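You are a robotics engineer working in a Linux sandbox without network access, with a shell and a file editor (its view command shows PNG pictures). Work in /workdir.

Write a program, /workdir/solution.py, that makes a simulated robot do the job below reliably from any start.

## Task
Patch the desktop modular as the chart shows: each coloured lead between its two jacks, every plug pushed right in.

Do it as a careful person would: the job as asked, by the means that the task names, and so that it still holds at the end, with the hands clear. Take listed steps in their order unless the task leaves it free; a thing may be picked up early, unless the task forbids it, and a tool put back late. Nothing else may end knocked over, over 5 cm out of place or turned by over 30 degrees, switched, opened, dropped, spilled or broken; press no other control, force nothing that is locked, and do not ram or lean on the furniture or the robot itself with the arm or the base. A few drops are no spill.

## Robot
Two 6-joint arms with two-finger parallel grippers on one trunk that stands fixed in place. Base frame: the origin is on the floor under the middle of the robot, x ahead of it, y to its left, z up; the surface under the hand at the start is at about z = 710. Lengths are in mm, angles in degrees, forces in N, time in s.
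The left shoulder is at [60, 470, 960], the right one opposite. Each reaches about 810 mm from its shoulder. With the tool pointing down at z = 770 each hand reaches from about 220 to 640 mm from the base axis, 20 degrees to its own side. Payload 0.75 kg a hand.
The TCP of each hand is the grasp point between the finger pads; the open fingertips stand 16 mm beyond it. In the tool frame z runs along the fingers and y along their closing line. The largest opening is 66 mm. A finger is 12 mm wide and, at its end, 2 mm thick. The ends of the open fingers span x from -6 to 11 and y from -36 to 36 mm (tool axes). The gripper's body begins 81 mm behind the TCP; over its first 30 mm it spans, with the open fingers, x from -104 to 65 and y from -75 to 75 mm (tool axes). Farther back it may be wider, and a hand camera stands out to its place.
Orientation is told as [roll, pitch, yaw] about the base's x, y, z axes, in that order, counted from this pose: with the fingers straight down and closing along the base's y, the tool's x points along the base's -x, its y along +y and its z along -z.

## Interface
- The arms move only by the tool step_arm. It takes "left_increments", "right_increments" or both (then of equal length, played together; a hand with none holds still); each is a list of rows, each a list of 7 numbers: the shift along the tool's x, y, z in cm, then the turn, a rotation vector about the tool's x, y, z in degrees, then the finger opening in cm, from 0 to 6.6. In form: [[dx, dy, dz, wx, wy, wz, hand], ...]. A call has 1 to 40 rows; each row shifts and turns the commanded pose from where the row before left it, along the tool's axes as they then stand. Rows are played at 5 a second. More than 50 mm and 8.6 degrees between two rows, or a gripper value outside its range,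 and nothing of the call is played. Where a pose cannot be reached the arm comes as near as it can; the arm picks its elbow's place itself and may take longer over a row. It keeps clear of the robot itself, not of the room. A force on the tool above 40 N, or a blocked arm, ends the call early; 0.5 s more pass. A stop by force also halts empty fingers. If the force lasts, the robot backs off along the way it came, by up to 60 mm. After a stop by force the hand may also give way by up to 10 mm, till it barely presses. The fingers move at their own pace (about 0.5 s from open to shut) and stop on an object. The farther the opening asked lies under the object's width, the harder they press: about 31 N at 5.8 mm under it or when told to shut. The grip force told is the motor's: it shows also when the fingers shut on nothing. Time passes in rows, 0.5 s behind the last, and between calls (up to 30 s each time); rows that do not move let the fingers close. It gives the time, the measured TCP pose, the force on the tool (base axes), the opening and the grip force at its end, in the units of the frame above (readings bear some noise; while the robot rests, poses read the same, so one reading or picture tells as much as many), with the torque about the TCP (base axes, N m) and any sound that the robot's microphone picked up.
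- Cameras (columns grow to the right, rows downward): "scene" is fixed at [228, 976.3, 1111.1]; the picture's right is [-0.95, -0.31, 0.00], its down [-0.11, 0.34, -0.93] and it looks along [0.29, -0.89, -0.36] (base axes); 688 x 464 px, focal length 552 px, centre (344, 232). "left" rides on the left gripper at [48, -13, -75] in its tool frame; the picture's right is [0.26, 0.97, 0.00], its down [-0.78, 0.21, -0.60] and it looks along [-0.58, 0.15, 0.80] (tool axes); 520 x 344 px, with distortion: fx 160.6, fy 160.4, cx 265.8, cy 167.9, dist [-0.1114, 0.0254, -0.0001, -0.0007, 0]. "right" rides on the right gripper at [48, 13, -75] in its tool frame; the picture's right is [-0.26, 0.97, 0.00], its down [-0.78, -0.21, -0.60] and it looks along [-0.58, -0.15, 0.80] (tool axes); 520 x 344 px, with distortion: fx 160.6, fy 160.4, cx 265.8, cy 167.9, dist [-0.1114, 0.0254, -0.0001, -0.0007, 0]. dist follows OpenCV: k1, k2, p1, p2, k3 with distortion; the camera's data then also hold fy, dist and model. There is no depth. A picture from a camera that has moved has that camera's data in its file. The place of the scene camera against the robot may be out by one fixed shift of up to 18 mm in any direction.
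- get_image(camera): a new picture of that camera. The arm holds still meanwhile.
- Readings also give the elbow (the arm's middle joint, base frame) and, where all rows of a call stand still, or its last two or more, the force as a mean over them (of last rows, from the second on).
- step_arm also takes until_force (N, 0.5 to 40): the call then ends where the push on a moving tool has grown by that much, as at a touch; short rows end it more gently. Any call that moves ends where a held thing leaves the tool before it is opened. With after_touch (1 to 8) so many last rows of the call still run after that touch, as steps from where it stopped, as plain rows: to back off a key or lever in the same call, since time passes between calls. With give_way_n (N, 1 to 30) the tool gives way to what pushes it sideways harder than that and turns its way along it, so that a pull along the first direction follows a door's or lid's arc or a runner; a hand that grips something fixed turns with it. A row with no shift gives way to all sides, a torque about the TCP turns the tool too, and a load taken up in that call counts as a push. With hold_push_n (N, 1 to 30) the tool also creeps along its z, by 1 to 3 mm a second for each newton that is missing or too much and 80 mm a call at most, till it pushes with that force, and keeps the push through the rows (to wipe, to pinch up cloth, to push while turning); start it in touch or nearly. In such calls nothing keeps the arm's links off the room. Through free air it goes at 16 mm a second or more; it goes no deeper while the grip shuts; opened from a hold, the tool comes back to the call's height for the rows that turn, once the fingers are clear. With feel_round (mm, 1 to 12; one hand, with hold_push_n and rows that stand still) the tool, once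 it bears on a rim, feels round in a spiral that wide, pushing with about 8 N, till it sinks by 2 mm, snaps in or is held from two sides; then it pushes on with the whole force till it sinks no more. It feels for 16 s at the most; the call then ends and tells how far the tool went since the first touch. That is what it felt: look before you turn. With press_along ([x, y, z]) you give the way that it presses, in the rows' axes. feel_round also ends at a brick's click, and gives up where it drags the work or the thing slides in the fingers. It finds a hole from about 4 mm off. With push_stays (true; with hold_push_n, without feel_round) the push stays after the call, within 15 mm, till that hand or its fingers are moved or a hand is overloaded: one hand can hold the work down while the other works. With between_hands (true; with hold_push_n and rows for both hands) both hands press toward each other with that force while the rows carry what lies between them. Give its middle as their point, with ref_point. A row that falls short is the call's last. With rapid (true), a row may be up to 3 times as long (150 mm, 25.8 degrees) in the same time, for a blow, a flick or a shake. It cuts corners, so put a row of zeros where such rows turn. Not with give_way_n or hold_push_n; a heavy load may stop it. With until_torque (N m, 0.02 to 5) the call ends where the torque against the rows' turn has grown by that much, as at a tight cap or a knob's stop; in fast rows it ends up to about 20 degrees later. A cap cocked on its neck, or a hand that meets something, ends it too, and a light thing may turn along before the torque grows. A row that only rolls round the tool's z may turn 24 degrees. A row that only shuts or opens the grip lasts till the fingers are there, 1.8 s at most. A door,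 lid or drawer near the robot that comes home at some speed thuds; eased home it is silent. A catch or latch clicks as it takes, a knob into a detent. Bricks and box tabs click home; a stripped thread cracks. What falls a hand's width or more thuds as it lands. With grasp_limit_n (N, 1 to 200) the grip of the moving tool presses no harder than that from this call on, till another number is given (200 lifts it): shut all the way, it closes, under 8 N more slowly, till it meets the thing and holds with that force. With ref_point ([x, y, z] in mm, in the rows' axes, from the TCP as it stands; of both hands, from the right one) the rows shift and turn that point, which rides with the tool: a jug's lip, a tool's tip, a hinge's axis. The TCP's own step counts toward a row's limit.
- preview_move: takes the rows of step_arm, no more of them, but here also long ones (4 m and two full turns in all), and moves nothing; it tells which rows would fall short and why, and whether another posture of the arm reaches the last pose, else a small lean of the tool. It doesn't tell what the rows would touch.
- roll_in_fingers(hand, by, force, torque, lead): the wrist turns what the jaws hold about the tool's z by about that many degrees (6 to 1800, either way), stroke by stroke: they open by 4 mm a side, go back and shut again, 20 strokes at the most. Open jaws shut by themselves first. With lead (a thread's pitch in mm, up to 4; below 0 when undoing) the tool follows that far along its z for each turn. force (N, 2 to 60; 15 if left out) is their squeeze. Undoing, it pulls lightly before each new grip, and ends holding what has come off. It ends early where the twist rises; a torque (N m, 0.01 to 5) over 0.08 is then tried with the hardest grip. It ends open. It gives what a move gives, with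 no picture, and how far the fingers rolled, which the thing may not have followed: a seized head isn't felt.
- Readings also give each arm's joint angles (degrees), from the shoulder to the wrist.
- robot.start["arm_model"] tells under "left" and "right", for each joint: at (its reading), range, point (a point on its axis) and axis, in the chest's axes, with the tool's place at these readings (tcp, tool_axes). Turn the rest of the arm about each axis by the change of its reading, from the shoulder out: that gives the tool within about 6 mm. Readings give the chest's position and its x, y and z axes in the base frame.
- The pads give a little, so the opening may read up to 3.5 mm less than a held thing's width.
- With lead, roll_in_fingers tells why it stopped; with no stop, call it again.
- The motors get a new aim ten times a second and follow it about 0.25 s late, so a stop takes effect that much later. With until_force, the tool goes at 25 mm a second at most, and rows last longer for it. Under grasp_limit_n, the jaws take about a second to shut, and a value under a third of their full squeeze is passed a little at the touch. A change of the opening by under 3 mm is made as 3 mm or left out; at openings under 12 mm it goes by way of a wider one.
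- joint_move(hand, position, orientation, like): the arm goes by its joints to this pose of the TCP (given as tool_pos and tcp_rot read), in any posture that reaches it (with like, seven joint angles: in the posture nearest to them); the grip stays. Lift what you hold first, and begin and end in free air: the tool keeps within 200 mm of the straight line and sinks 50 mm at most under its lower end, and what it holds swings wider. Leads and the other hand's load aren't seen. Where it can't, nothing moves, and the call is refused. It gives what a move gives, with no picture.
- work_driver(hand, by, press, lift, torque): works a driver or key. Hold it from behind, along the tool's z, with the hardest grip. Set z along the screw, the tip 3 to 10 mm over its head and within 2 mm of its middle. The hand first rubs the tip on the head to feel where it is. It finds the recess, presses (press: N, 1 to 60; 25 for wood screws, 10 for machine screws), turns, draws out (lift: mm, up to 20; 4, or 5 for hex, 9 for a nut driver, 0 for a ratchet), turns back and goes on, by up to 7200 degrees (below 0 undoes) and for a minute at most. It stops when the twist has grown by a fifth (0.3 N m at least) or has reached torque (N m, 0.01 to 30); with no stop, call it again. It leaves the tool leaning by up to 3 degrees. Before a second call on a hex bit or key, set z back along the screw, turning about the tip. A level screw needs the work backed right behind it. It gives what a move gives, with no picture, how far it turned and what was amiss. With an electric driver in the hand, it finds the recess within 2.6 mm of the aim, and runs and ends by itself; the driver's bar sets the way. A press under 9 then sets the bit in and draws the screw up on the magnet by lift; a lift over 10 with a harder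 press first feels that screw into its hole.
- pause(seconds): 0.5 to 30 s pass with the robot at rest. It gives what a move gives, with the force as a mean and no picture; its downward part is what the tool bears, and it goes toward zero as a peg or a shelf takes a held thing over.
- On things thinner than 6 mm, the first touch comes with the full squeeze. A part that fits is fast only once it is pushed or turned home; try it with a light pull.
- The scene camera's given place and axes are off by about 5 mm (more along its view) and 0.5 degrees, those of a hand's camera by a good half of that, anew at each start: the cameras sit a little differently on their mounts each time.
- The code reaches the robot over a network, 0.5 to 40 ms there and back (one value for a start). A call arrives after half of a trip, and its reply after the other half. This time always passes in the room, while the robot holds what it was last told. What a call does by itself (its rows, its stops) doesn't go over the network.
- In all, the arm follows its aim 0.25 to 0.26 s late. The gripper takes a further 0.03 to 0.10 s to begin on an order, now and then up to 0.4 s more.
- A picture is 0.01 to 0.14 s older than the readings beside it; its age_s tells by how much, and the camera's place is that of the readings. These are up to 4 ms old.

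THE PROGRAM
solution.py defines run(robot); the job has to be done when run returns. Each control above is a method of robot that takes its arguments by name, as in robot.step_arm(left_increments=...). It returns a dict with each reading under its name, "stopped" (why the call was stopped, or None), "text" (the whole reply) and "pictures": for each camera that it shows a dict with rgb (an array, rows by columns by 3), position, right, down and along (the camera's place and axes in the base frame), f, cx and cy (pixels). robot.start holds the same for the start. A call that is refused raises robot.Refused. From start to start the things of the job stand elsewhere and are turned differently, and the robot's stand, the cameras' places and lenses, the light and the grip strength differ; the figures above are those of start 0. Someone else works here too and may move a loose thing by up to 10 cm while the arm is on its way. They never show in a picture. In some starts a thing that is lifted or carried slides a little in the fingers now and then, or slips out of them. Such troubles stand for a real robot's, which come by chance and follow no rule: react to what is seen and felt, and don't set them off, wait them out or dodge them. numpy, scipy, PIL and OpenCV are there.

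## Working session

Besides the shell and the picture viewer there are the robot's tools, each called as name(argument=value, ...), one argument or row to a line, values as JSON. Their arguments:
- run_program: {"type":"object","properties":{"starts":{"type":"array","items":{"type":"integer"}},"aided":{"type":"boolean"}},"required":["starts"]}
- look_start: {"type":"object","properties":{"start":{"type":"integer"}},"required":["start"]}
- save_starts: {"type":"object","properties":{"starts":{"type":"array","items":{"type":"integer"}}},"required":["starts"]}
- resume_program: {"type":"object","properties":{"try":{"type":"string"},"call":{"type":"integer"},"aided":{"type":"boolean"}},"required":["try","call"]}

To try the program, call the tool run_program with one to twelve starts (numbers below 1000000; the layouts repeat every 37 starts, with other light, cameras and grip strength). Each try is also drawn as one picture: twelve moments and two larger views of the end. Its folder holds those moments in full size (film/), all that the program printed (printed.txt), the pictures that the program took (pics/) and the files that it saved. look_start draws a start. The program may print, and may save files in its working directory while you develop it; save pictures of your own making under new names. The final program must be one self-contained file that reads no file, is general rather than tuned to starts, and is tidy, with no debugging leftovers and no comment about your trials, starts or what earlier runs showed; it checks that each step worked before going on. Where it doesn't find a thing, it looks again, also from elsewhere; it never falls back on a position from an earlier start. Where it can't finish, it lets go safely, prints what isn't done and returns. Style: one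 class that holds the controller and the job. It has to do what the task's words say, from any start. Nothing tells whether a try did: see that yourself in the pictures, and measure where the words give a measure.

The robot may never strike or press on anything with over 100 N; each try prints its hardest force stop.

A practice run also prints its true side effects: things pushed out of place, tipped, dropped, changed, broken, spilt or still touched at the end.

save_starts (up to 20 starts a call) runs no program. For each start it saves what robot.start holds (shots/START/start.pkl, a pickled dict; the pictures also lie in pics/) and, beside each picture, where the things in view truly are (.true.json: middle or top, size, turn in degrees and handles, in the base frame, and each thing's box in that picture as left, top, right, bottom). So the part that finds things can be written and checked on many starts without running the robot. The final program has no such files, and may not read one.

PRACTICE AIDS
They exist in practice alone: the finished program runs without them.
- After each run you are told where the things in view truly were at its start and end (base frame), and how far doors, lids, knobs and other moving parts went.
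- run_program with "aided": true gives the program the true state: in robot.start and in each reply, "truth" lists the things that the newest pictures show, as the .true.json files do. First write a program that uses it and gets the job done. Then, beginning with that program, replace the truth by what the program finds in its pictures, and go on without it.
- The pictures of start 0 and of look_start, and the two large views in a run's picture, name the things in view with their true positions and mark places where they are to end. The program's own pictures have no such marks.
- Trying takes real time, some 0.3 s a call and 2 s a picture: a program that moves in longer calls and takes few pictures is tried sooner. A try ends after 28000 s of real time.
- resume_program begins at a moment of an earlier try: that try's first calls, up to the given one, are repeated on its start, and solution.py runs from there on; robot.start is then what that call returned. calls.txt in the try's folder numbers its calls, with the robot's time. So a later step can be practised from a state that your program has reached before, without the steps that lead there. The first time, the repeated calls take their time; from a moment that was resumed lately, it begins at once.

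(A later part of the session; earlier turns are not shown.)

```bash
cd /workdir && cat src/40_plugs.py src/50_plan.py
```

```text
    # ---- Plugs in pictures

    def support_z(self, points):
        """Height of the desk or the panel under points."""
        on_case = box_distance(self.to_panel(points)[..., :2], CASE_LOW[:2], CASE_HIGH[:2]) < 0
        return np.where(on_case, self.panel[2], self.desk_z())

    def add_cues(self, view, colour):
        """Give a picture its maps of what is in sight, of a lead's colour, of greyness and of light."""
        tints = self.tints(view)
        wooden = (length(tints - WOOD) < 0.2) & (view.free > 0)
        wood = np.median(tints[wooden], axis=0) if wooden.sum() > 2000 else WOOD
        grey = np.clip(1.2 - 1.2 * length(tints) / length(wood), 0, 1)
        light = np.log(view.rgb.max(-1) + 15)
        view.colour = colour
        view.cues = np.dstack([view.free, colour_map(tints, colour, wood), grey, light]).astype(np.float32)

    def spot_plugs(self, view, colour):
        """Plugs of a colour that seem to lie on the desk or the panel, the clearest first."""
        self.add_cues(view, colour)
        paint = cv2.GaussianBlur(view.cues[..., 1] * view.free, (0, 0), 2)
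        peaks = np.argwhere((paint > 0.28) & (paint >= ndimage.maximum_filter(paint, 3) - 0.02)
                            & (ndimage.uniform_filter(paint, 41) < 0.6))
        if not len(peaks):
            return []
        sights = rays(view, peaks[np.argsort(-paint[tuple(peaks.T)]), ::-1])
        sights = sights[sights[:, 2] < -0.35]
        hits = [view.position + sights * ((z + BARREL_RADIUS - view.position[2]) / sights[:, 2:])
                for z in (self.panel[2], self.desk_z())]
        middles = np.where(self.support_z(hits[0])[:, None] > self.desk_z(), *hits)
        seeds = middles[np.sort(np.unique(np.round(middles / 4), axis=0, return_index=True)[1])]
        seeds = seeds[(length(seeds - view.position) < 520) & (self.chart_distance(seeds) > 0)
                      & (box_distance(seeds[:, :2], DESK_LOW, DESK_HIGH) < 0)][:600]
        if not len(seeds):
            return []
        yaws = np.arange(0, 360, 12.0)
        axes = np.tile(direction(yaws, 0), (len(seeds), 1))
        scores = loose_plug_score([view], np.repeat(seeds, len(yaws), 0) - BARREL_MIDDLE * axes, axes).reshape(len(seeds), -1)
        plugs, tried = [], []
        for index in np.argsort(-scores.max(1)):
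            if scores[index].max() < 0.5 or len(tried) >= 8:
                break
            if all(length(seeds[index] - earlier) > 12 for earlier in tried):
                tried.append(seeds[index])
                plug = self.fit_lying([view], [*seeds[index], yaws[scores[index].argmax()], 0], (3, 3, 0, 6, 0))
                plugs += [plug] if plug.score > 0.85 and np.all(plug.parts[:3] > (0.25, 0.35, 0.12)) else []
        plugs.sort(key=lambda plug: -plug.score)
        return [plug for k, plug in enumerate(plugs) if all(length(plug.middle - p.middle) > 11 for p in plugs[:k])]

    def fit_lying(self, views, start, spread):
        """Fit a loose plug by the middle of its barrel, its yaw and its pitch; lying flat is favoured."""
        def score(values):
            axes = direction(values[:, 3], values[:, 4])
            lift = values[:, 2] - self.support_z(values[:, :3]) - BARREL_RADIUS
            doubt = 0.012 * np.minimum(np.abs(lift), 6) + 0.006 * np.minimum(np.abs(values[:, 4]), 10)
            return loose_plug_score(views, values[:, :3] - BARREL_MIDDLE * axes, axes) - doubt

        values, best = climb(score, start, spread)
        axis = direction(values[3], values[4])
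        centre = values[:3] - BARREL_MIDDLE * axis
        parts = np.mean([loose_plug_evidence(view, centre[None], axis[None]) for view in views], axis=0)[:, 0]
        return SimpleNamespace(middle=values[:3], centre=centre, axis=axis, values=values, score=best, parts=parts,
                               colour=views[0].colour)

    def fit_hold(self, view, hold):
        """Measure how a plug lies in the fingers: its tilt, slide, depth, side shift and skew."""
        red, green, blue = np.moveaxis(view.rgb * np.exp(-np.insert(self.white[view.hand], 1, 0)), -1, 0)
        warmth = (red - blue) / max(np.median(red - blue), 15)
        view.contrasts = np.dstack([view.cues[..., 1], -warmth]).astype(np.float32)

        def poses(values):
            axes = direction(values[:, 4], values[:, 0])
            inward = direction(0.0, values[:, 0] + 90)
            pads = hold.pad + values[:, 2:3] * inward + values[:, 3:4] * [0, 1, 0]
            return pads + (values[:, 1:2] - GRIP_AT) * axes, axes

        def evidence(values):
            centres, axes = poses(values)
            return np.array(near_plug_evidence(view, centres @ view.tool[1].T + view.tool[0], axes @ view.tool[1].T))

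        def score(values):
            paint, metal, edges = evidence(values)
            moved = np.log1p(((values[:, :2] - hold.values[:2]) / (2, 3)) ** 2).sum(1)
            return 0.5 * paint + 0.5 * metal + edges - 0.008 * moved - 0.006 * np.sum((values[:, 2:] / (1.5, 1.2, 0.8)) ** 2, axis=1)

        grid = np.array(list(itertools.product(hold.values[0] + np.arange(-42, 43, 3), np.arange(-18, 13, 1.5), (0,),
                                               (-1.5, 0, 1.5), (0,))))
        starts = [hold.values, grid[score(grid).argmax()]]
        values = max((climb(score, start, (2.5, 1.5, 1, 1, 1), 9) for start in starts), key=lambda found: found[1])[0]
        (centre,), (axis,) = poses(values[None])
        paint, metal, edges = evidence(values[None])[:, 0]
        return SimpleNamespace(pad=hold.pad, axis=axis, centre=centre, values=values, paint=paint, metal=metal, edges=edges)

    def standing_centre(self, jack):
        return self.jack_place(jack) + (PLUG_TIP - self.depth_in(jack)) * UP

    def loose_plugs(self, view, colour):
        """The loose plugs of a colour in a picture, without any that line up with one in a jack."""
        stands = [self.standing_centre(jack) - BARREL_MIDDLE * UP for jack in self.jacks_with(colour)]
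        return [plug for plug in self.spot_plugs(view, colour)
                if all(length(np.cross(unit(plug.middle - view.position), stand - view.position)) > 14 for stand in stands)]

    def jacks_with(self, colour):
        return [jack for jack in self.standing if self.standing[jack] == colour]

    def look_down(self, spot, height, aside=0.0, spin=0.0):
        """A picture of a spot on the desk, taken by the hand on its side."""
        hand = "left" if spot[1] > 0 else "right"
        target = np.array([spot[0], spot[1], self.desk_z()])
        return self.look(hand, target + [-30, aside * SIDE[hand], height], target, spin * SIDE[hand], margin=35)

    def note_leads(self, view):
        """Remember where a picture shows the leads that have not been seen yet."""
        for colour in self.wiring:
            if colour not in self.last_seen:
                plugs = self.loose_plugs(view, colour)[:2]
                self.last_seen.update({colour: [plug.centre for plug in plugs]} if plugs else {})

    def survey(self):
        """Look over the desk on both sides of the modular until every lead has been seen."""
        for x, y in ((520, 330), (640, 430), (430, 430)):
            for side in (-1, 1):
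                view = len(self.last_seen) < len(self.wiring) and self.look_down((x, self.panel[1] + y * side), 280)
                if view:
                    self.note_leads(view)

    def search(self, colour):
        """Yield the loose plugs of a colour that each of ever more pictures shows, likely places first."""
        hints = self.last_seen.get(colour, [])
        anchors = hints + [self.jack_place(jack) for jack in self.jacks_with(colour)]
        spots = [(x, self.panel[1] + y * side, spin) for side in (1, -1) for x, y, spin in
                 ((620, 290, 0), (600, 480, 0), (480, 300, 0), (460, 480, 0), (560, 100, 0), (400, 100, 0),
                  (340, 320, -90), (720, 380, 0), (310, 100, -90))]
        spots.sort(key=lambda spot: min((length(anchor[:2] - spot[:2]) for anchor in anchors), default=0))
        for x, y, spin in [(*hint[:2], 0) for hint in hints[:1]] + spots:
            view = self.look_down((x, y), 260, spin=spin)
            plugs = view and self.loose_plugs(view, colour)
            if plugs:
                yield view, plugs

    def find_plugs(self, colour):
        """The loose plugs of a lead, each seen from two sides."""
        wanted = 2 - len(self.jacks_with(colour))
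        for first, guesses in self.search(colour):
            for aside in (90, -90):
                second = self.look_down(guesses[0].centre, 200, aside)
                if second is None:
                    continue
                self.add_cues(second, colour)
                plugs = [self.fit_pair(first, second, guess) for guess in guesses[:wanted + 1]]
                plugs = sorted((plug for plug in plugs if plug), key=lambda plug: -plug.score)[:wanted]
                if plugs:
                    self.last_seen[colour] = [plug.centre for plug in plugs]
                    return plugs
        return []

    def fit_pair(self, first, second, guess):
        """Fit a loose plug to two pictures, flat on its support or higher up along the first line of sight."""
        up_sight = (first.position - guess.middle) / (first.position - guess.middle)[2]
        lowest = self.desk_z() + BARREL_RADIUS - guess.middle[2]
        starts = np.array([[*(guess.middle + rise * up_sight), guess.values[3], pitch]
                           for rise in np.arange(lowest, 50, 3) for pitch in (-36, -24, -12, 0, 12, 24, 36)])
        axes = direction(starts[:, 3], starts[:, 4])
        best = starts[loose_plug_score([first, second], starts[:, :3] - BARREL_MIDDLE * axes, axes).argmax()]
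        flat = self.fit_lying([second], guess.values, (4, 4, 0, 3, 0))
        if flat.score > 1.0 and length(flat.middle - guess.middle) < 5 and abs(wrap(flat.values[3] - guess.values[3])) < 5:
            return flat
        plug = self.fit_lying([first, second], best, (3, 3, 3, 5, 7))
        return plug if plug.score > 0.8 and plug.parts[0] > 0.25 and plug.parts[3] > 0.8 else None

    def ring_offset(self, view, jack):
        """How far a picture shows a jack from where it is expected; None if it can't tell."""
        if not self.match_rings(view, 8):
            return None
        sights = rays(view, view.pixels)
        places = self.from_panel(JACK_PLACES[view.jacks])
        offsets = view.position + sights * (self.panel[2] - view.position[2]) / sights[:, 2:] - places
        weights = sights[:, 2] ** 4 / (25 + length(places - self.jack_place(jack))) ** 2
        return weights @ offsets / weights.sum()

    def measure_standing(self, view, jack, colour):
        """How much higher than home a jack's plug stands, and how clearly it is seen."""
        self.add_cues(view, colour)
        rises = np.arange(-5, 26, 0.5)
        centres = self.sight_jack(view, jack) + (PLUG_TIP - HOME + rises[:, None]) * UP
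        sight, paint, _, _ = sample_plug(view, centres, np.tile(-UP, (len(rises), 1)))
        best = np.argmax(sight["barrel"] * (paint["barrel"] - 0.33 * paint["collar"] - 0.33 * paint["relief"]))
        return rises[best], sight["barrel"][best] * (paint["barrel"][best] - 0.5 * paint["by barrel"][best])

    def sight_jack(self, view, jack):
        """Where a picture shows the mouth of a jack."""
        offset = self.ring_offset(view, jack)
        return self.jack_place(jack) + (0 if offset is None else offset)

    # ---- Choosing how to move a plug

    def rate_way(self, hand, axes, positions, opening, but=None, tips_touch=False):
        """Rate a straight approach through some TCP positions: (merit, postures at its start), or None."""
        postures = [inverse(hand, position, axes, 10) for position in positions]
        if not all(postures):
            return None
        starts = []
        for way in ([min(found, key=lambda q: np.abs(q - start).sum()) for found in postures] for start in postures[0]):
            bend = np.abs(np.array(way)[:, 4]).min()
            if bend > 9 and np.abs(np.diff(way, axis=0)).max() < 45:
                starts.append(way[0])
        if not starts:
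            return None
        local = np.concatenate([finger_points(opening), BODY_POINTS])
        spare = 9.0 * tips_touch * (local[:, 2:] > 0) * UP
        points = np.concatenate([local @ axes.T + position + spare for position in positions[-2:]])
        room = self.room_distance(points, but).min()
        if room < 2:
            return None
        cables = self.plug_distance(points, but, 30, 35)
        stretch = length(positions[-1] - HAND_LENGTH * axes[:, 2] - SHOULDER * [1, -SIDE[hand], 1])
        merit = (min(room, 12) / 12 + 0.6 * min(bend, 28) / 28 - 0.5 * np.clip((stretch - 530) / 60, 0, 1)
                 + 0.5 * np.tanh(np.minimum(cables, 0).mean() / 1.5))
        return merit, starts

    def jack_approach(self, hand, jack, hold, opening=14.0):
        """The best way for a hand with a hold to come down on a jack, or None."""
        best, place = None, self.jack_place(jack)
        depth = HOME if self.wiring_colour(jack) else STANDING + 7
        for azimuth in range(60, 301, 10):
            axes = hold_axes(-UP, direction(azimuth, 0.0), hold.values[0])
            axes = swing(axes @ hold.axis, -UP) @ axes
            tcp = place - axes @ (hold.centre + PLUG_TIP * hold.axis)
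            rating = self.rate_way(hand, axes, [tcp + rise * UP for rise in (60, 5, -depth - 4)], opening, jack)
            if rating:
                merit = rating[0] - 0.1 * abs(azimuth - 180) / 90 - 0.4 * self.setbacks[hand, jack, azimuth // 30]
                if best is None or merit > best.merit:
                    best = SimpleNamespace(merit=merit, axes=axes, postures=rating[1], mark=(hand, jack, azimuth // 30))
        return best

    def wiring_colour(self, jack):
        return next((colour for colour, jacks in self.wiring.items() if jack in jacks), None)

    @staticmethod
    def desk_way(plug, tilt, roll, aside):
        """Hold, tool axes and TCP positions for taking a loose plug, with the hand rolled and shifted to one side of it."""
        hold = make_hold(tilt, False)
        outward = turn(roll * plug.axis) @ unit(UP - plug.axis * plug.axis[2])
        axes = hold_axes(plug.axis, outward, tilt)
        tcp = plug.centre - axes @ hold.centre + aside * unit(axes[:, 1] * [1, 1, 0])
        return hold, axes, [tcp + 55 * UP - 25 * plug.axis, tcp + 22 * UP, tcp]

    def desk_grasps(self, plug, tilts=(45, 40, 33, 25, 15)):
        """For each hand and tilt, the best way to take a loose plug."""
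        for hand, tilt in itertools.product(HANDS, tilts):
            best = None
            for roll, aside in ((0, 0), (0, 3), (10, 0), (10, 3), (19, 1), (19, 4), (27, 5)):
                cost = (roll / 24) ** 2 + aside / 15 + ((45 - tilt) / 22) ** 2 / (1 + (45 - tilt) / 45)
                for side in (1, -1)[:1 + (roll + aside > 0)] if best is None or best.merit < 1.5 - cost else ():
                    hold, axes, positions = self.desk_way(plug, tilt, side * roll, side * aside)
                    rating = self.rate_way(hand, axes, positions, PLUG_OPENING, tips_touch=True)
                    mark = hand, plug.colour, tilt, side * roll
                    merit = rating[0] - cost - 0.4 * self.setbacks[mark] if rating else None
                    if rating and (best is None or merit > best.merit):
                        best = SimpleNamespace(hand=hand, plug=plug, jack=None, hold=hold, lean=(side * roll, side * aside),
                                               mark=mark, postures=rating[1], merit=merit)
            if best:
                yield best

    def jack_grasps(self, jack):
        """For each hand and tilt, the best way to take a plug that stands in a jack."""
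        for hand, tilt in itertools.product(HANDS, (54, 46, 36)):
            hold = make_hold(tilt, True)
            approach = self.jack_approach(hand, jack, hold, PLUG_OPENING)
            if approach:
                yield SimpleNamespace(hand=hand, plug=None, jack=jack, hold=hold, **vars(approach))

    def dragged(self, place, jack):
        """Where a loose plug ends up when the other end of its lead is taken to a jack."""
        offset = (place - self.jack_place(jack)) * [1, 1, 0]
        return place - unit(offset) * max(length(offset) - LEAD_DRAG, 0)

    def drag_risk(self, plug, jack):
        """From 0 to 1, how likely a loose plug is dragged to an awkward place when its lead goes to a jack."""
        if length((plug.centre - self.jack_place(jack))[:2]) < LEAD_DRAG - 30:
            return 0.0
        place = self.dragged(plug.centre, jack)
        beside_case = box_distance(self.to_panel(place)[:2], CASE_LOW[:2], CASE_HIGH[:2])
        return float(np.clip((130 - min(beside_case, self.chart_distance(place))) / 80, 0, 1))

    def resting_places(self, hand, colour):
        """Yield places beside the modular where the held plug can be laid and easily taken again, the best first."""
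        hold, now = self.held[hand], self.pose(hand)[0]
        others = [place for other, places in self.last_seen.items() if other != colour for place in places]
        options = []
        for x, y, yaw in itertools.product(range(-20, 181, 40), (-340, -300, -265, 265, 300, 340), range(-60, 61, 20)):
            centre, axis = self.from_panel(np.array([x, y, BARREL_RADIUS - CASE_HEIGHT])), direction(yaw, 0.0)
            tether = max((length(centre + PLUG_BACK * axis - self.jack_place(jack)) for jack in self.jacks_with(colour)), default=0)
            crowd = sum(max(1 - length(centre - place) / 90, 0) for place in others)
            if tether < LEAD_DRAG - 30 and centre[0] > 400 and self.chart_distance(centre + PLUG_TIP * axis) > 35:
                options.append((3 * crowd + length(centre - now) / 300 + abs(yaw) / 100 - abs(y) / 150
                                + self.setbacks["laid", x, y], len(options), centre, axis, ("laid", x, y)))
        for _, _, centre, axis, mark in sorted(options):
            axes = hold_axes(axis, UP, hold.values[0])
            axes = swing(axes @ hold.axis, axis) @ axes
            tcp = centre - axes @ hold.centre
            rating = self.rate_way(hand, axes, [tcp + rise * UP for rise in (60, 22, 0)], PLUG_OPENING, tips_touch=True)
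            if rating and any(self.desk_grasps(SimpleNamespace(centre=centre, axis=axis, colour=colour), (40,))):
                self.setbacks[mark] += 1
                yield SimpleNamespace(centre=centre, axes=axes, postures=rating[1])

    def destinations(self, colour, source, partner):
        """Jacks that a plug may go to next, with the number of moves that its lead still needs from there.

        The plug is loose or stands in the source jack; its partner is a loose plug, a jack or unknown.
        """
        @functools.lru_cache
        def hands_at(jack):
            return {hand for hand in HANDS if any(self.jack_approach(hand, jack, make_hold(tilt, True), PLUG_OPENING) for tilt in (46, 36))}

        def moves(jack, target):
            return 0 if jack == target else 1 if hands_at(jack) & hands_at(target) else 2

        costs = {}
        for jack in JACKS:
            if jack in self.standing:
                continue
            for target, other in itertools.permutations(self.wiring[colour]):
                if target in self.seated:
                    continue
                cost = moves(jack, target) + 0.6 * self.setbacks[jack] + 10 * (not hands_at(jack) and jack != target)
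                if isinstance(partner, tuple):
                    span = length(self.jack_place(jack) - self.jack_place(partner))
                    cost += moves(partner, other) + 20 * (span > LEAD_SPAN and jack != target) + (span / LEAD_SPAN) ** 2 / 4
                elif partner:
                    distance = length(partner.centre - self.jack_place(jack))
                    cost += 1.7 * self.drag_risk(partner, jack) + distance / 1000
                costs[jack] = min(cost, costs.get(jack, cost))
        return sorted(((cost, jack) for jack, cost in costs.items() if cost < 10 and jack != source))

    def showing_postures(self, hand, colour):
        """Postures in which the held plug lies level and the hand's camera sees it against the bare desk, the nearest first."""
        hold, now = self.held[hand], self.pose(hand)[0]
        options = []
        for x, y, yaw in itertools.product((-30, 30, 90), range(-270, 271, 60), range(-75, 76, 25)):
            centre, axis = self.from_panel(np.array([x, y, 135.0])), direction(yaw, 0.0)
            axes = hold_axes(axis, UP, hold.values[0])
            tcp = centre - axes @ hold.centre
            sights = centre + np.outer((-15, 15, 50), axis) - (tcp + axes @ camera_place(hand))
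            behind = tcp + axes @ camera_place(hand) + sights * (self.desk_z() - tcp[2] - axes[2] @ camera_place(hand)) / sights[:, 2:]
            tether = max((length(centre - self.jack_place(jack)) for jack in self.jacks_with(colour)), default=0)
            if (tether < LEAD_DRAG - 30 and sights[:, 2].max() < 0 and self.chart_distance(behind).min() > 30
                    and box_distance(behind[:, :2], DESK_LOW, DESK_HIGH).max() < -20
                    and box_distance(self.to_panel(behind)[:, :2], CASE_LOW[:2], CASE_HIGH[:2]).min() > 45):
                options.append((length(tcp - now) + abs(yaw), len(options), tcp, axes))
        for _, _, tcp, axes in sorted(options):
            postures = [q for q in inverse(hand, tcp, axes, 10) if abs(q[4]) > 9 and self.clearance(hand, q) > 30]
            if postures:
                yield postures

    def plan_move(self, colour):
        """The best next move for a lead: a grasp, and the jack to take the plug to (None to lay it better first)."""
        jacks = self.jacks_with(colour)
        for jack in set(jacks).intersection(self.wiring[colour]) - self.seated:
            grasps = list(self.jack_grasps(jack))
            if grasps and self.setbacks["push", jack] < (10 if len(jacks) > 1 else 2):
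                return max(grasps, key=lambda grasp: grasp.merit), jack
        if len(jacks) > 1:
            return self.best_transfer(colour, [(list(self.jack_grasps(jack)), jack, other)
                                               for jack, other in itertools.permutations(jacks) if jack not in self.wiring[colour]])
        plugs = self.find_plugs(colour)
        grasps = [list(self.desk_grasps(plug)) for plug in plugs]
        merits = [max((grasp.merit for grasp in some), default=-np.inf) for some in grasps]
        partners = jacks * len(plugs) or plugs[::-1]
        sources = [(some, None, partner) for some, partner in zip(grasps, partners)]
        # A plug that is hard to reach goes first: the other one's move would drag it further in.
        hard = [k for k, merit in enumerate(merits) if merit < min(0.7, max(merits) - 0.3)]
        for choice in ([hard] if hard else []) + [range(len(plugs))]:
            move = self.best_transfer(colour, [sources[k] for k in choice])
            others = [] if move else [grasp for k in choice for grasp in self.desk_grasps(plugs[k], (33, 18, 3, -15, -30))]
            if move or others:
                return move or (max(others, key=lambda grasp: grasp.merit), None)
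        return None

    def best_transfer(self, colour, sources):
        """The best grasp and jack for some plugs, each given by its grasps, the jack that it stands in, and its partner."""
        best, least = None, np.inf
        for grasps, source, partner in sources:
            for cost, jack in self.destinations(colour, source, partner) if grasps else ():
                for grasp in sorted(grasps, key=lambda grasp: -grasp.merit):
                    part = cost - 0.4 * grasp.merit
                    approach = part - 0.4 * 1.6 < least and self.jack_approach(grasp.hand, jack, grasp.hold)
                    if approach and part - 0.4 * approach.merit < least:
                        best, least = (grasp, jack), part - 0.4 * approach.merit
        return best
```

```bash
cd /workdir && cat src/60_job.py; cat dev_wrap.py dev_all.py; cat lg3.py
```

```text
    # ---- Handling plugs

    def travel_to_any(self, hand, postures):
        self.park(OTHER[hand])
        now = self.joints(hand)
        return any(self.travel(hand, posture) for posture in sorted(postures, key=lambda q: np.abs(q - now).sum()))

    def has_barrel(self, hand):
        return 10.5 < self.opening(hand) < 15

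    def close_on(self, hand, centre, axis):
        """Shut the fingers on a plug and note how it lies in them; if it isn't a barrel that they hold, open them again."""
        self.set_grip(hand, 0.0, rest=4)
        if self.has_barrel(hand):
            tcp, axes = self.pose(hand)
            self.held[hand] = hold_at((centre - tcp) @ axes, axis @ axes)
        else:
            self.set_grip(hand, PLUG_OPENING, rest=3)
        return bool(self.held[hand])

    def view_in_colour(self, hand, colour):
        view = self.picture(hand)
        self.add_cues(view, colour)
        return view

    def check_hold(self, hand, colour):
        """Measure how the plug lies in the fingers, and tell whether it is there at all."""
        self.held[hand] = self.fit_hold(self.view_in_colour(hand, colour), self.held[hand])
        return self.has_barrel(hand) and self.held[hand].paint > 0.2

    def inspect_hold(self, hand, colour):
        """Take the held plug to where it is seen well and measure it anew."""
        for postures in itertools.islice(self.showing_postures(hand, colour), 3):
            if self.has_barrel(hand) and self.travel_to_any(hand, postures):
                return self.check_hold(hand, colour)
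        return False

    def take_loose(self, grasp, colour):
        """Pick a plug off the desk or the panel."""
        hand, plug, tilt = grasp.hand, grasp.plug, grasp.hold.values[0]
        self.grip[hand] = PLUG_OPENING
        if not self.travel_to_any(hand, grasp.postures):
            return False
        plug = self.fit_lying([self.view_in_colour(hand, colour)], plug.values, (5, 5, 0, 4, 0))
        if plug.score < 0.8 or length(plug.centre - grasp.plug.centre) > 14:
            return False
        hold, axes, positions = self.desk_way(plug, tilt, *grasp.lean)
        aim = positions[-1] + axes @ hold.pad
        if self.guide(hand, hold.pad, aim + 18 * UP, self.wrist_for(hand, hold.pad, aim, axes), 2.0):
            if (self.guide(hand, hold.pad, aim + 8 * UP, tolerance=2.0)
                    and self.lower(hand, hold.pad, aim, (-1, 2, 4), 2.2) > -6):
                if grasp.lean[0]:
                    self.set_grip(hand, 17.0)
                    self.lower(hand, hold.pad, self.point_of(hand, hold.pad), (5,), 0)
                self.close_on(hand, plug.centre, plug.axis)
        self.shift(hand, 60 * UP, stride=12, rest=2)
        if not self.held[hand]:
            return False
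        clear = self.check_hold(hand, colour) and self.held[hand].metal > 0.55 and abs(self.held[hand].values[0] - tilt) < 6
        return clear or self.inspect_hold(hand, colour)

    def face_standing(self, grasp):
        """Bring the open fingers before a plug that stands in a jack. Gives a picture from there, or None."""
        hand, pad, axes = grasp.hand, grasp.hold.pad, grasp.axes
        aim = self.standing_centre(grasp.jack) - GRIP_AT * UP
        before = aim + 22 * UP - 22 * unit(axes[:, 2] * [1, 1, 0])
        self.grip[hand] = PLUG_OPENING
        if self.travel_to_any(hand, grasp.postures) and self.guide(hand, pad, before, self.wrist_for(hand, pad, aim, axes), 3):
            return self.picture(hand)
        return None

    def grip_standing(self, grasp):
        """Close the fingers on a plug that stands in a jack. Gives the place of the jack's mouth, or None."""
        hand, jack, hold = grasp.hand, grasp.jack, grasp.hold
        outward = unit(-grasp.axes[:, 2] * [1, 1, 0])
        view = self.face_standing(grasp)
        if not (view and self.check_standing(view, jack)):
            self.shift(hand, 45 * UP)
            self.refind_panel(hand)
            return None
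        mouth = self.sight_jack(view, jack)
        centre = mouth + (PLUG_TIP - self.depths[jack]) * UP
        aim = centre - GRIP_AT * UP
        if (self.guide(hand, hold.pad, aim + 3 * UP + 18 * outward, tolerance=2.5) and self.guide(hand, hold.pad, aim)
                and self.close_on(hand, centre, -UP)):
            return np.array([*self.point_of(hand, self.held[hand].pad)[:2], mouth[2]])
        self.withdraw(hand)
        self.check_standing(self.picture(hand), jack, 0.9)
        return None

    def check_standing(self, view, jack, clearly=0.5):
        """Note how deep a picture shows the plug in a jack. One that is missed twice running is no longer there."""
        colour = self.standing[jack]
        rise, clearness = self.measure_standing(view, jack, colour)
        there = clearness > clearly and rise > -4
        self.missed[jack] = 0 if there else self.missed[jack] + 1
        if there:
            self.depths[jack] = HOME - rise
        elif self.missed[jack] > 1:
            self.last_seen[colour] = [self.jack_place(jack)]
            self.forget(jack)
        return there

    def forget(self, jack):
        del self.standing[jack]
        self.seated.discard(jack)
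        self.missed[jack] = 0

    def withdraw(self, hand):
        """Let go of a plug in a jack and back away from it; gives a picture of it."""
        self.relax(hand)
        self.set_grip(hand, PLUG_OPENING)
        self.held[hand] = None
        self.shift(hand, -33 * self.pose(hand)[1][:, 2] + 5 * UP, stride=12)
        view = self.picture(hand)
        self.shift(hand, 45 * UP)
        return view

    def tip_of(self, hand):
        return self.held[hand].centre + PLUG_TIP * self.held[hand].axis

    def heard_snap(self):
        return any("snap" in sound for sound in self.sounds)

    def slide(self, hand, mouth, depth, limit):
        """Move the held plug along its jack to a depth or until it snaps home, with a limited force.

        The pads are kept on the jack's axis, or the plug would cant; where it sticks, it is rocked.
        Gives the depth reached, or minus infinity if the plug turns out not to be in the jack.
        """
        hold, axes, idle = self.held[hand], self.pose(hand)[1], self.lag(hand)
        along = (hold.pad - hold.centre) @ hold.axis
        pad = hold.centre + along * hold.axis
        axes = swing(axes @ (hold.axis * [1, 0, 1]), -UP) @ axes
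        level = mouth + (PLUG_TIP - along) * UP
        astray = (self.point_of(hand, pad) - level) * [1, 1, 0]
        sunk = (level - self.point_of(hand, pad))[2]
        way, push, stuck = np.sign(depth - sunk), 0.0, False
        self.sounds = []
        for _ in range(18):
            if way * (depth - sunk) < 0 or push > limit or self.heard_snap():
                break
            axes = axes @ about_z(turn_vector(axes.T @ self.pose(hand)[1])[2])
            target = level - (sunk + way * (1 if stuck else 3)) * UP + astray * np.clip((13 - sunk) / 6, 0, 1)
            goal = posed(hand, self.joints(hand), target - axes @ pad, axes)
            push += 2.5 if stuck else 1.0
            sides = 3.5 * direction(np.arange(0, 405, 45.0), 0.0) if stuck and push > 7 and sunk > 8 else []
            if not self.play(hand, [self.pushing_aim(hand, pad, goal, idle, way * push, side) for side in [*sides, 0 * UP]]):
                break
            now = self.point_of(hand, pad)
            stuck, sunk = way * ((level - now)[2] - sunk) < 1.2, (level - now)[2]
            if way > 0 and length((now - target)[:2]) > 5 and not self.heard_snap():
                return -np.inf
            missing = (goal - self.joints(hand))[1] / -lead_per_newton(hand, goal, pad)[1, 2]
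            push = max(push + way * missing, push if stuck else 0)
        return sunk

    def take_standing(self, grasp):
        """Draw a plug out of the jack in which it stands."""
        mouth = self.grip_standing(grasp)
        if mouth is None:
            return False
        if self.slide(grasp.hand, mouth, 4, 24) > 4:
            self.withdraw(grasp.hand)
            return False
        self.forget(grasp.jack)
        self.shift(grasp.hand, 55 * UP, stride=10)
        return self.has_barrel(grasp.hand)

    def hover(self, hand, jack):
        """Hold the plug upright over a jack. Gives a picture from there, or None."""
        approach = self.jack_approach(hand, jack, self.held[hand])
        if not (approach and self.travel_to_any(hand, approach.postures) and self.has_barrel(hand)):
            return None
        self.setbacks[approach.mark] += 0.5
        tip, place = self.tip_of(hand), self.jack_place(jack)
        if self.guide(hand, tip, place + 22 * UP, self.wrist_for(hand, tip, place - 3 * UP, approach.axes), 2.5):
            return self.picture(hand)
        self.shift(hand, 40 * UP)
        return None

    def enter_jack(self, hand, jack):
        """Bring the held plug's tip into a jack. Gives the place of the jack's mouth, or None."""
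        view = self.hover(hand, jack)
        offset = view and self.ring_offset(view, jack)
        if view and (offset is None or length(offset) > 5):
            self.shift(hand, 55 * UP)
            self.refind_panel(hand)
            view = self.hover(hand, jack)
        if view is None:
            return None
        mouth = self.sight_jack(view, jack)
        if self.setbacks[jack] > 1 or self.setbacks["push", jack]:
            self.clear_mouth(hand, mouth, 11 + 3 * min(self.setbacks["push", jack] // 2, 3))
        if self.find_hole(hand, mouth):
            return mouth
        self.shift(hand, 55 * UP)
        return None

    def clear_mouth(self, hand, mouth, radius):
        """Push any cable away from a jack by circling it with the tip of the held plug, just above the panel."""
        tip, start = self.tip_of(hand), heading(self.pose(hand)[1][:, 2]) + 90
        rim = mouth + 5 * direction(start, 0.0)
        if self.guide(hand, tip, rim + 8 * UP):
            level = np.clip(self.touch(hand, tip, rim)[2] - mouth[2], -2, 1) + 1.5
            self.creep(hand, tip, rim + level * UP)
            for outward in direction(start + np.arange(0, 361, 60), 0.0):
                spots = [mouth + level * UP + share * radius * outward for share in (1, 0.75, 0.5)]
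                rooms = [min(self.clearance(hand, placed(hand, self.joints(hand), spot + 10 * UP, tip)), 1) for spot in spots]
                self.creep(hand, tip, spots[int(np.argmax(rooms))], stride=5)
            self.creep(hand, tip, self.point_of(hand, tip) + 10 * UP)

    def touch(self, hand, point, spot):
        """Lower a point of the tool to a spot and press lightly straight down; gives where it gets to."""
        goals = [placed(hand, self.joints(hand), spot - depth * UP, point, 0.05) for depth in (-2, 0, 1.5)]
        self.play(hand, [self.pushing_aim(hand, point, goal, self.lag(hand), push) for goal, push in zip(goals, (0, 0, 2.5))], 1)
        return self.point_of(hand, point)

    def find_hole(self, hand, mouth):
        """Touch the panel near a jack's mouth, each time where the hole is then most likely, until the held plug goes in."""
        tip = self.tip_of(hand)
        offsets = level_grid((-10, -6), (10.1, 6.1), 0, 0.5).reshape(-1, 3)
        odds = sum(share * np.exp(-0.5 * length(offsets[:, :2] / spread) ** 2) / np.prod(spread)
                   for share, spread in ((0.7, (1.7, 1.1)), (0.3, (4.0, 2.2))))
        spots = mouth + (offsets + [0.7, 0, 0]) @ about_z(heading(self.pose(hand)[1][:, 2])).T

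        def catch(distance):
            return 0.92 * np.exp(-(distance / 1.8) ** 4)

        catches = catch(length(spots[:, None] - spots))
        levels, drift = [], np.zeros(3)
        for _ in range(7):
            spot = np.array([*(spots[np.argmax(catches @ odds)] - drift)[:2], np.median(levels or mouth[2])])
            if not (self.has_barrel(hand) and self.guide(hand, tip, spot + 4.5 * UP, tolerance=1.3)):
                break
            touch = self.touch(hand, tip, spot)
            if touch[2] < spot[2] - (0.9 if levels else 1.6):
                inside = max(mouth[2] - spot[2], 0) + 8
                depth = self.slide(hand, mouth, inside - 1, 3)
                if depth > inside - 1:
                    depth = self.slide(hand, mouth, STANDING, 9)
                if depth > inside:
                    return True
                if depth < -5 or (levels and depth > mouth[2] - levels[0] + 4):
                    break
            levels.append(np.clip(touch[2], mouth[2] - 6, mouth[2] + 10))
            drift = 0.5 * (drift + (touch - spot) * [1, 1, 0])
            odds = odds * (1 - catch(length((spots - touch)[:, :2])))
            self.creep(hand, tip, np.array([*touch[:2], max(spot[2], touch[2]) + 8]), stride=5)
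        return False

    def push_home(self, hand, jack, mouth):
        """Push the held plug home; tell whether it is in the jack at all."""
        depth = self.slide(hand, mouth, HOME + 7, min(20 + 4 * self.setbacks["push", jack], 28))
        if self.heard_snap():
            self.seated.add(jack)
        else:
            self.setbacks["push", jack] += 1
        return jack in self.seated or 0 < depth < HOME + 7 or self.force(hand)[2] > 14

    def insert(self, hand, jack, colour):
        """Put the held plug into a jack: home if it belongs there, else only so far that it stands."""
        for attempt in range(3):
            mouth = self.enter_jack(hand, jack)
            if mouth is not None:
                if jack not in self.wiring[colour] or self.push_home(hand, jack, mouth):
                    return True
                self.shift(hand, 80 * UP, stride=8)
            self.setbacks[jack] += 1
            if not (self.inspect_hold(hand, colour) and is_firm(self.held[hand])):
                break
        return False

    def lay_down(self, hand, colour):
        """Lay the held plug on the desk where it is easy to take again, and open the fingers."""
        hold = self.held[hand]
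        for place in itertools.islice(self.resting_places(hand, colour), 4) if self.opening(hand) > 3 else ():
            if self.travel_to_any(hand, place.postures):
                wrist = self.wrist_for(hand, hold.centre, place.centre, place.axes)
                self.guide(hand, hold.centre, place.centre + 22 * UP, wrist, 3)
                self.lower(hand, hold.centre, place.centre, range(-16, 5, 4), 2.5)
                break
        self.last_seen[colour] = [self.point_of(hand, hold.centre)]
        self.set_grip(hand, PLUG_OPENING, rest=3)
        self.held[hand] = None
        self.shift(hand, 60 * UP)

    def move_plug(self, grasp, jack, colour):
        """Take a plug to a jack, or without a jack lay it better. One that twice failed to go home is put in afresh."""
        hand = grasp.hand
        if jack and grasp.jack == jack and self.setbacks["push", jack] % 2:
            mouth = self.grip_standing(grasp)
            done = mouth is not None
            if done:
                self.push_home(hand, jack, mouth)
        else:
            taken = self.take_standing(grasp) if grasp.jack else self.take_loose(grasp, colour) and is_firm(self.held[hand])
            self.setbacks["push", jack] += grasp.jack == jack and not taken
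            done = taken and jack and self.insert(hand, jack, colour)
        if not done or (jack in self.wiring[colour] and jack not in self.seated):
            self.setbacks[grasp.mark] += 1
        if done:
            self.standing[jack], self.depths[jack] = colour, STANDING
            self.last_seen[colour] = [self.dragged(place, jack) for place in self.last_seen[colour]
                                      if not grasp.plug or length(place - grasp.plug.centre) > 1]
            seen = self.check_standing(self.withdraw(hand), jack)
            if seen and self.depths[jack] >= HOME and self.setbacks["push", jack] > 1:
                self.seated.add(jack)
        elif self.held[hand]:
            self.lay_down(hand, colour)

    # ---- The job

    def is_patched(self, colour):
        return self.seated.issuperset(self.wiring[colour])

    def patch_lead(self, colour):
        self.in_work = colour
        for _ in range(9):
            move = None if self.is_patched(colour) else self.plan_move(colour)
            if move is None:
                break
            self.move_plug(*move, colour)

    def lead_order(self):
        """The leads that are not patched yet, those next to the modular first."""
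        def remoteness(colour):
            return min((abs(self.to_panel(place)[1]) for place in self.last_seen.get(colour, [])), default=np.inf)

        return sorted((colour for colour in self.wiring if not self.is_patched(colour)), key=remoteness)

    def inspect(self):
        """Look at all plugs that are thought to be home. One that isn't seen to be gets a close look, and is dropped from them if it isn't."""
        doubtful = set(self.seated)
        for eye, hand in itertools.product(((-170, 110, 150), (-60, 260, 170), (-170, 20, 170), (-40, 120, 230)), HANDS):
            side = np.array([1, SIDE[hand], 1])
            view = doubtful and self.look(hand, self.from_panel(side * eye), self.from_panel(side * [0, 90, 0]))
            for jack in list(doubtful) if view else ():
                rise, clearness = self.measure_standing(view, jack, self.standing[jack])
                if clearness > 0.55 and abs(rise) < 2.5:
                    doubtful.remove(jack)
        for jack in doubtful:
            for grasp in sorted(self.jack_grasps(jack), key=lambda grasp: -grasp.merit)[:3]:
                view = self.face_standing(grasp)
                there = view and self.check_standing(view, jack)
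                self.shift(grasp.hand, 45 * UP)
                if there and self.depths[jack] < HOME - 3:
                    self.seated.remove(jack)
                    self.setbacks["push", jack] = 1
                if there or jack not in self.seated:
                    break

    def is_done(self):
        return bool(self.wiring) and all(map(self.is_patched, self.wiring))

    def patch(self):
        for hand in HANDS:
            self.renew_command(hand)
        for hand in HANDS:
            self.calibrate(hand)
        self.wiring = self.read_chart()
        self.survey()
        for _ in range(4):
            for colour in self.lead_order():
                self.patch_lead(colour)
            self.inspect()
            if self.is_done():
                break

    def finish(self):
        """Let go of anything, take the hands clear and tell what is left to do."""
        for hand in HANDS:
            if self.held[hand]:
                self.lay_down(hand, self.in_work)
            self.park(hand)
        if self.is_done():
            print("All leads are patched.")
        else:
            print("Not patched:", ", ".join(self.lead_order()) or "all leads")


def run(robot):
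    patcher = Patcher(robot)
    try:
        patcher.patch()
    except GiveUp as reason:
        print("Stopped because", reason)
    finally:
        patcher.finish()


# ---------------- dev wrapper
import pickle, time, traceback, copy, resource
T0 = time.time(); LIMIT = 2700; MOVES = 45
np.set_printoptions(suppress=True, linewidth=250, precision=1)
LOG = []
class Spy:
    def __init__(s, robot): s.r = robot; s.n = 0; s.start = robot.start; s.Refused = robot.Refused; s.truth = None; s.calls = []
    def __getattr__(s, name):
        def f(**kw):
            try: out = getattr(s.r, name)(**kw)
            except s.Refused as e: LOG.append(f'{s.n}    REFUSED {name} {np.array(kw.get("position", 0))} {np.array(kw.get("like", 0))} {str(e)[:160]}'); raise
            s.n += 1
            if name == 'get_image': s.truth = out.get('truth')
            else:
                s.calls.append((s.n, name, {k: v for k, v in out.items() if k not in ('pictures', 'truth', 'text')}))
                if out['stopped'] or 'out of reach' in out['text']: LOG.append(f'{s.n}    STOP {name} {str(out["stopped"] or out["text"][out["text"].index("out of reach"):].split(chr(10))[0])[:200]!r}')
                if out.get('heard'): LOG.append(f'{s.n}    heard {out["heard"]}')
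            return out
        return f
def brief(x):
    if isinstance(x, (float, np.floating)): return f'{x:.2f}'
    if isinstance(x, np.ndarray): return str(x) if x.ndim < 2 else 'R'
    if isinstance(x, SimpleNamespace):
        if hasattr(x, 'focal'): return f'view{x.n}'
        if hasattr(x, 'hold'): return f'grasp({x.hand} tilt {x.hold.values[0]:.0f} {x.jack or (x.lean, brief(x.plug))} m {x.merit:.1f})'
        if hasattr(x, 'edges'): return f'hold({x.values} p {x.paint:.2f} m {x.metal:.2f} e {x.edges:.2f})'
        if hasattr(x, 'parts'): return f'plug({x.centre.round()} yaw {x.values[3]:.0f} pitch {x.values[4]:.0f} s {x.score:.2f})'
        return 'ns'
    if isinstance(x, (list, tuple)) and not all(isinstance(y, int) for y in x): return '(' + ', '.join(map(brief, x)) + ')'
    return str(x)
class Dev(Patcher):
    def __init__(s, robot):
        s.views = []; s.tag = ''; s.states = {}
        super().__init__(Spy(robot))
    def picture(s, hand):
        v = super().picture(hand); v.n = s.robot.n; v.truth = s.robot.truth; v.tag = s.tag; v.open = s.opening(hand); v.hold = s.held[hand]; v.standing = dict(s.standing); v.seated = set(s.seated); s.views.append(v)
        for old in s.views[-9:-8]:
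            keep = any(old is r for r in s.ring_views)
            for k in ('cues', 'contrasts') + (() if keep else ('rgb', 'free')): vars(old).pop(k, None)
        return v
    def play(s, hand, poses, rest=0):
        r = super().play(hand, poses, rest)
        if s.robot.calls: s.robot.calls[-1] += ((hand, posed(hand, s.read_joints[hand], *s.command[hand]) - s.read_joints[hand], s.lags[hand].copy(), s.tag),)
        return r
    def plan_move(s, colour):
        s.states[s.robot.n] = copy.deepcopy({k: v for k, v in vars(s).items() if k not in ('robot', 'views', 'states', 'ring_views', 'reading', 'read_joints', 'aim')})
        LOG.append(f'{s.robot.n} ==== {colour}  t {time.time() - T0:.0f} cpu {time.process_time():.0f} rss {resource.getrusage(0).ru_maxrss // 1000}'); s.dump(False)
        if time.time() - T0 > LIMIT or len(s.states) > MOVES: raise TimeoutError('dev cap')
        return super().plan_move(colour)
    def dump(s, full=True):
        open('log.txt', 'w').write('\n'.join(LOG) + '\n')
        if not full: return
        V = [{k: x for k, x in vars(v).items() if k in ('hand','joints','read_tool','focal','centre','distortion','mount','position','axes','tool','n','truth','tag','open','jacks','pixels','colour','hold','standing','seated')} for v in s.views]
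        pickle.dump(dict(views=V, panel=s.panel, errors=s.errors, chart=s.chart, white=s.white, calls=s.robot.calls, states=s.states), open('log.pkl', 'wb'))
def trace(name, only_false=False, show=lambda s, a: ''):
    inner = getattr(Dev, name, None)
    if inner is None: return
    def f(s, *a, **k):
        old = s.tag
        if not only_false: s.tag = name
        r = inner(s, *a, **k); s.tag = old
        if not (only_false and r): LOG.append(f'{s.robot.n}  {name} {show(s, a)} -> {brief(r)}')
        return r
    setattr(Dev, name, f)
def tr(s, a):
    if a and len(a) == 3 and s.robot.truth: return str(a[1]) + str([(t['centre'][2], t.get('tilt')) for t in s.robot.truth if t['name'].endswith('plug') and length((s.jack_place(a[1]) - t['centre'])[:2]) < 20]).replace('.0', '')
    c = s.views[-1].colour if s.views and hasattr(s.views[-1], 'colour') else '?'
    return str([(t['centre'], t.get('tilt')) for t in s.robot.truth if t['name'] == c + ' patch plug']).replace('.0', '') if s.robot.truth else ''
for n in ('take_loose', 'take_standing', 'grip_standing', 'read_chart', 'clear_mouth', 'lead_order', 'inspect'): trace(n)
trace('lay_down', show=lambda s, a: brief(s.last_seen[a[1]]))
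trace('survey', show=lambda s, a: {k: [p[:2].round().tolist() for p in v] for k, v in s.last_seen.items()})
for n in ('find_plugs', 'measure_standing'): trace(n, show=tr)
trace('plan_move'); trace('enter_jack', show=lambda s, a: f'{a[1]} q {s.joints(a[0]).round()}')
trace('calibrate', show=lambda s, a: f'{s.panel} {s.errors[a[0]]} {len(s.ring_views)}')
trace('close_on', show=lambda s, a: f'{s.opening(a[0])} ' + (f'tilt {s.held[a[0]].values[0]:.1f} pad {s.held[a[0]].pad}' if s.held[a[0]] else ''))
trace('check_hold', show=lambda s, a: f'{brief(s.held[a[0]])} open {s.opening(a[0])} {tr(s, a)}')
def local(s, h, d): return d @ about_z(heading(s.pose(h)[1][:, 2]))
trace('lower', show=lambda s, a: f'at {local(s, a[0], s.point_of(a[0], a[1]) - getattr(s, "aim", a[2]) if s.held[a[0]] else s.point_of(a[0], a[1]) - a[2])} F {s.force(a[0])}')
_fh = Dev.find_hole
def fh(s, hand, aim):
    s.aim = aim; v = s.views[-1]; LOG.append(f'{s.robot.n}  ring {len(getattr(v, "jacks", []))} {aim - min((s.jack_place(j) for j in JACKS), key=lambda p: length(p - aim))}')
    r = _fh(s, hand, aim); del s.aim; return r
Dev.find_hole = fh
trace('sight_jack_', show=lambda s, a: f'{len(a[0].jacks)} off {brief(s.ring_offset(a[0], a[1]))} #')
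trace('ring_offset_', show=lambda s, a: f'{len(a[0].jacks)}')
_slide, _play = Dev.slide, Dev.play
def play(s, hand, poses, rest=0):
    r = _play(s, hand, poses, rest)
    if s.tag == 'slide':
        h = s.held[hand]; d = local(s, hand, s.point_of(hand, h.centre + h.axis * ((h.pad - h.centre) @ h.axis)) - s.mouth)
        s.steps.append(f'{s.mouth[2] - s.point_of(hand, s.tip_of(hand))[2]:.0f}{"~" if len(poses) > 1 else ":"}{s.down:.0f}({d[0]:.1f},{d[1]:.1f})')
    return r
_pa = Dev.pushing_aim
def pa(s, hand, point, goal, idle, down, side=(0, 0, 0)): s.down = down; return _pa(s, hand, point, goal, idle, down, side)
def slide(s, hand, mouth, depth, limit):
    s.mouth, s.steps, old, s.tag = mouth, [], s.tag, 'slide'; r = _slide(s, hand, mouth, depth, limit); s.tag = old
    LOG.append(f'{s.robot.n}  slide {depth:.0f} ' + ' '.join(s.steps) + (' SNAP' if s.heard_snap() else '' if r > -99 else ' ASTRAY')); return r
Dev.play, Dev.slide, Dev.pushing_aim = play, slide, pa
_touch = Dev.touch
def touch(s, hand, point, spot):
    r = _touch(s, hand, point, spot); LOG.append(f'{s.robot.n}  T {local(s, hand, r - getattr(s, "aim", spot))}'); return r
Dev.touch = touch
trace('refind_panel', show=lambda s, a: f'{s.panel}'); trace('inspect_hold'); trace('hover', True)
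trace('travel', True, lambda s, a: f'{a[0]} {s.joints(a[0]).round()} to {a[1].round()}')
trace('swing_to', show=lambda s, a: f'{a[0]} to {a[1].round()}')
trace('guide', True, lambda s, a: f'miss {a[2] - s.point_of(a[0], a[1])} F {s.force(a[0])} q {s.joints(a[0]).round()}')
def finale(b):
    if b.robot.truth is None: return
    T = {}
    try:
        for h in HANDS:
            for eye, y in (((-120, 90, 280), 40), ((-170, 130, 190), 90), ((-170, 20, 190), 30), ((-10, 100, 230), 90), ((-60, 280, 190), 100)):
                b.tag = 'end'; v = b.look(h, b.from_panel(np.array(eye) * [1, SIDE[h], 1]), b.from_panel(np.array([0, y*SIDE[h], 0])))
                for t in (v.truth if v else []):
                    if t['name'].endswith('plug'): T[t['name'], round(t['centre'][0]/15), round(t['centre'][1]/15)] = t
            b.park(h)
        ok = set()
        for t in T.values():
            j = min(JACKS, key=lambda j: length(b.jack_place(j) - t['centre'])); c = t['name'].split()[0]
            if j in b.wiring.get(c, []) and t['centre'][2] <= 755 and t['tilt'] < 6: ok.add(j)
            else: LOG.append(f'BAD {c} {j} {t["centre"]} {t["tilt"]}')
        print('TRUE OK', len(ok), 'of 12'); LOG.append(f'TRUE OK {len(ok)} believed {len(b.seated)}')
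    except Exception: LOG.append(traceback.format_exc())
def run(robot):
    global T0
    b = Dev(robot); T0 = time.time()
    try: b.patch(); b.finish()
    except TimeoutError: print('dev cap')
    except Exception: LOG.append(traceback.format_exc()); print(traceback.format_exc()[-300:])
    print('seated', len(b.seated), 'moves', len(b.states), 'setbacks', sum(b.setbacks.values()), 'real', round(time.time() - T0)); b.dump()
    if FINALE: finale(b); b.dump()
import sys,re,subprocess
run=sys.argv[1]; a=sys.argv[2:4]
txt=subprocess.run(['./lg2.sh',run,*a],capture_output=True,text=True).stdout
for l in txt.split('\n'):
    if not l.strip(): continue
    l=re.sub(r' ring \d+ \[[^\]]*\];','',l); l=re.sub(r' STOP step_arm "OOR[^;]*;',' OOR;',l)
    l=re.sub(r' L \[[^\]]*\];','',l); l=re.sub(r' s [01]\.\d+\)+',')',l)
    l=re.sub(r'C\(\[(\S+) (\S+) \S+ \S+ \S+\] p (\S+) m (\S+) e (\S+)\)',lambda m:f'C {float(m[1]):.0f} {float(m[2]):.0f}'+('' if float(m[3])>0.5 and float(m[4])>0.55 and float(m[5])>0.6 else f' p{m[3]} m{m[4]} e{m[5]}'),l)
    l=re.sub(r'( T \[[^\]]*\];)+',lambda m:' T'+','.join(f'{float(z):.0f}' for z in re.findall(r'(\S+)\];',m[0]))+';',l)
    def sl(m):
        st=m[2].split(); tail=' '.join(x for x in st if x in('SNAP','ASTRAY')); st=[x for x in st if x not in('SNAP','ASTRAY')]
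        if not st: return f' s{m[1]} -;'
        return f' s{m[1]} {st[0].split(":")[0].split("~")[0]}>{st[-1]}{" "+tail if tail else ""};'
    l=re.sub(r' slide (\d+) ?([^;]*);',sl,l)
    l=re.sub(r'STOP step_arm "?FORCE[^;]*;','FORCE;',l); l=re.sub(r' q \[[^\]]*\]','',l); l=re.sub(r'M \(\d, \d\)','M',l); l=l.replace(' -> ',' ').replace('tilt ','').replace(', ',',')
    l=re.sub(r'( M\[[^;]*;){6,}',' M...;',l); l=l.replace('M[] ','M')
    head=l.split(';')[0]
    bad=re.search(r'False|None|FORCE|ASTRAY|refind|clear_mouth|REFUSED|heard|inspect',l) or ('s37' in l and 'SNAP' not in l) or l.count(' M')>3
    if bad: print(l)
    else: print(re.sub(r'\s+',' ',head),'ok',len(re.findall(r'-?\d+',' '.join(re.findall(r' T([^;]*);',l)))),*re.findall(r'[:~](\d+) SNAP',l))
```

```bash
cd /workdir && ls runs | tail -8; for s in 17 18 0 2 23 8; do grep '====' runs/028_start$s/log.txt | tail -1; done; ls runs/028_start17 ; tail -3 runs/028_start17/calls.txt; cat runs/028_start17/printed.txt | tail; cat lg2.sh; nproc; top -bn1 | head -15
```

```text
027_start3
027_start5
028_start0
028_start17
028_start18
028_start2
028_start23
028_start8
960 ==== blue  t 2884 cpu 116 rss 531
965 ==== blue  t 3664 cpu 93 rss 518
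929 ==== orange  t 2847 cpu 108 rss 530
1109 ==== blue  t 3876 cpu 98 rss 528
948 ==== orange  t 3641 cpu 94 rss 530
1080 ==== red  t 3607 cpu 115 rss 542
calls.txt
film
film.png
log.pkl
log.txt
pics
printed.txt
solution.py
958 1520.6 s step_arm
959 1524.7 s step_arm
960 1524.7 s get_image
dev cap
seated 6 moves 33 setbacks 37.5 real 2884
#!/bin/bash
# lg2.sh run [from to] : one line per move
grep -vE "calibrate|read_chart|survey|lead_order|find_plugs|take_loose  -> True|close_on|swing_to|enter_jack.*\]$|heard snap|take_standing  -> True|grip_standing  -> \[|inspect_hold  -> True" runs/$1/log.txt | awk -v a=${2:-0} -v b=${3:-99999} '$1>=a && $1<=b' | sed -E 's/ +/ /g; s/\. / /g; s/\.\]/]/g; s/\[ /[/g; s/ \]/]/g; s/ pitch -?0//; s/plug\(//; s/\(grasp\(//; s/plan_move -> //; s/ F \[.*//; s/open 1[0-9.]+ .*//; s/check_hold hold/C/; s/lower at/L/; s/measure_standing/M/; s/ cpu.*//; s/out of reach.*short by/OOR/; s/the force on the tool passed its limit at/FORCE/; s/\(the readings.*//; s/stopped in row//; s/'"'"'//g' | { [ -z "$XY" ] && sed -E 's/([0-9])\([-0-9.]+,[-0-9.]+\) /\1 /g' || cat; } | awk '{ if ($2=="====") {printf "\n%s %s: ", $1, $3} else {$1=""; printf "%s;", $0} } END {print ""}'
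2
top - 20:42:03 up  8:44,  0 users,  load average: 0.05, 0.08, 0.09
Tasks: 79 total, 1 running, 78 sleep, 0 d-sleep, 0 stopped, 0 zombie
%Cpu(s):  0.0 us,  0.0 sy,  0.0 ni, 97.6 id,  2.4 wa,  0.0 hi,  0.0 si,  0.0 st 
MiB Mem :   3984.7 total,   3475.8 free,    358.7 used,    385.6 buff/cache     
MiB Swap:      0.0 total,      0.0 free,      0.0 used.   3626.0 avail Mem 

  PID USER      PR  NI    VIRT    RES    SHR S  %CPU  %MEM     TIME+ COMMAND
    1 root      10 -10   66020  13844   9900 S   0.0   0.3   2:21.10 process_a+
    2 root      20   0       0      0      0 S   0.0   0.0   0:00.00 kthreadd
    3 root      20   0       0      0      0 S   0.0   0.0   0:00.00 pool_work+
    4 root       0 -20       0      0      0 I   0.0   0.0   0:00.00 kworker/R+
    5 root       0 -20       0      0      0 I   0.0   0.0   0:00.00 kworker/R+
    6 root       0 -20       0      0      0 I   0.0   0.0   0:00.00 kworker/R+
    7 root       0 -20       0      0      0 I   0.0   0.0   0:00.00 kworker/R+
    8 root       0 -20       0      0      0 I   0.0   0.0   0:00.00 kworker/R+
```

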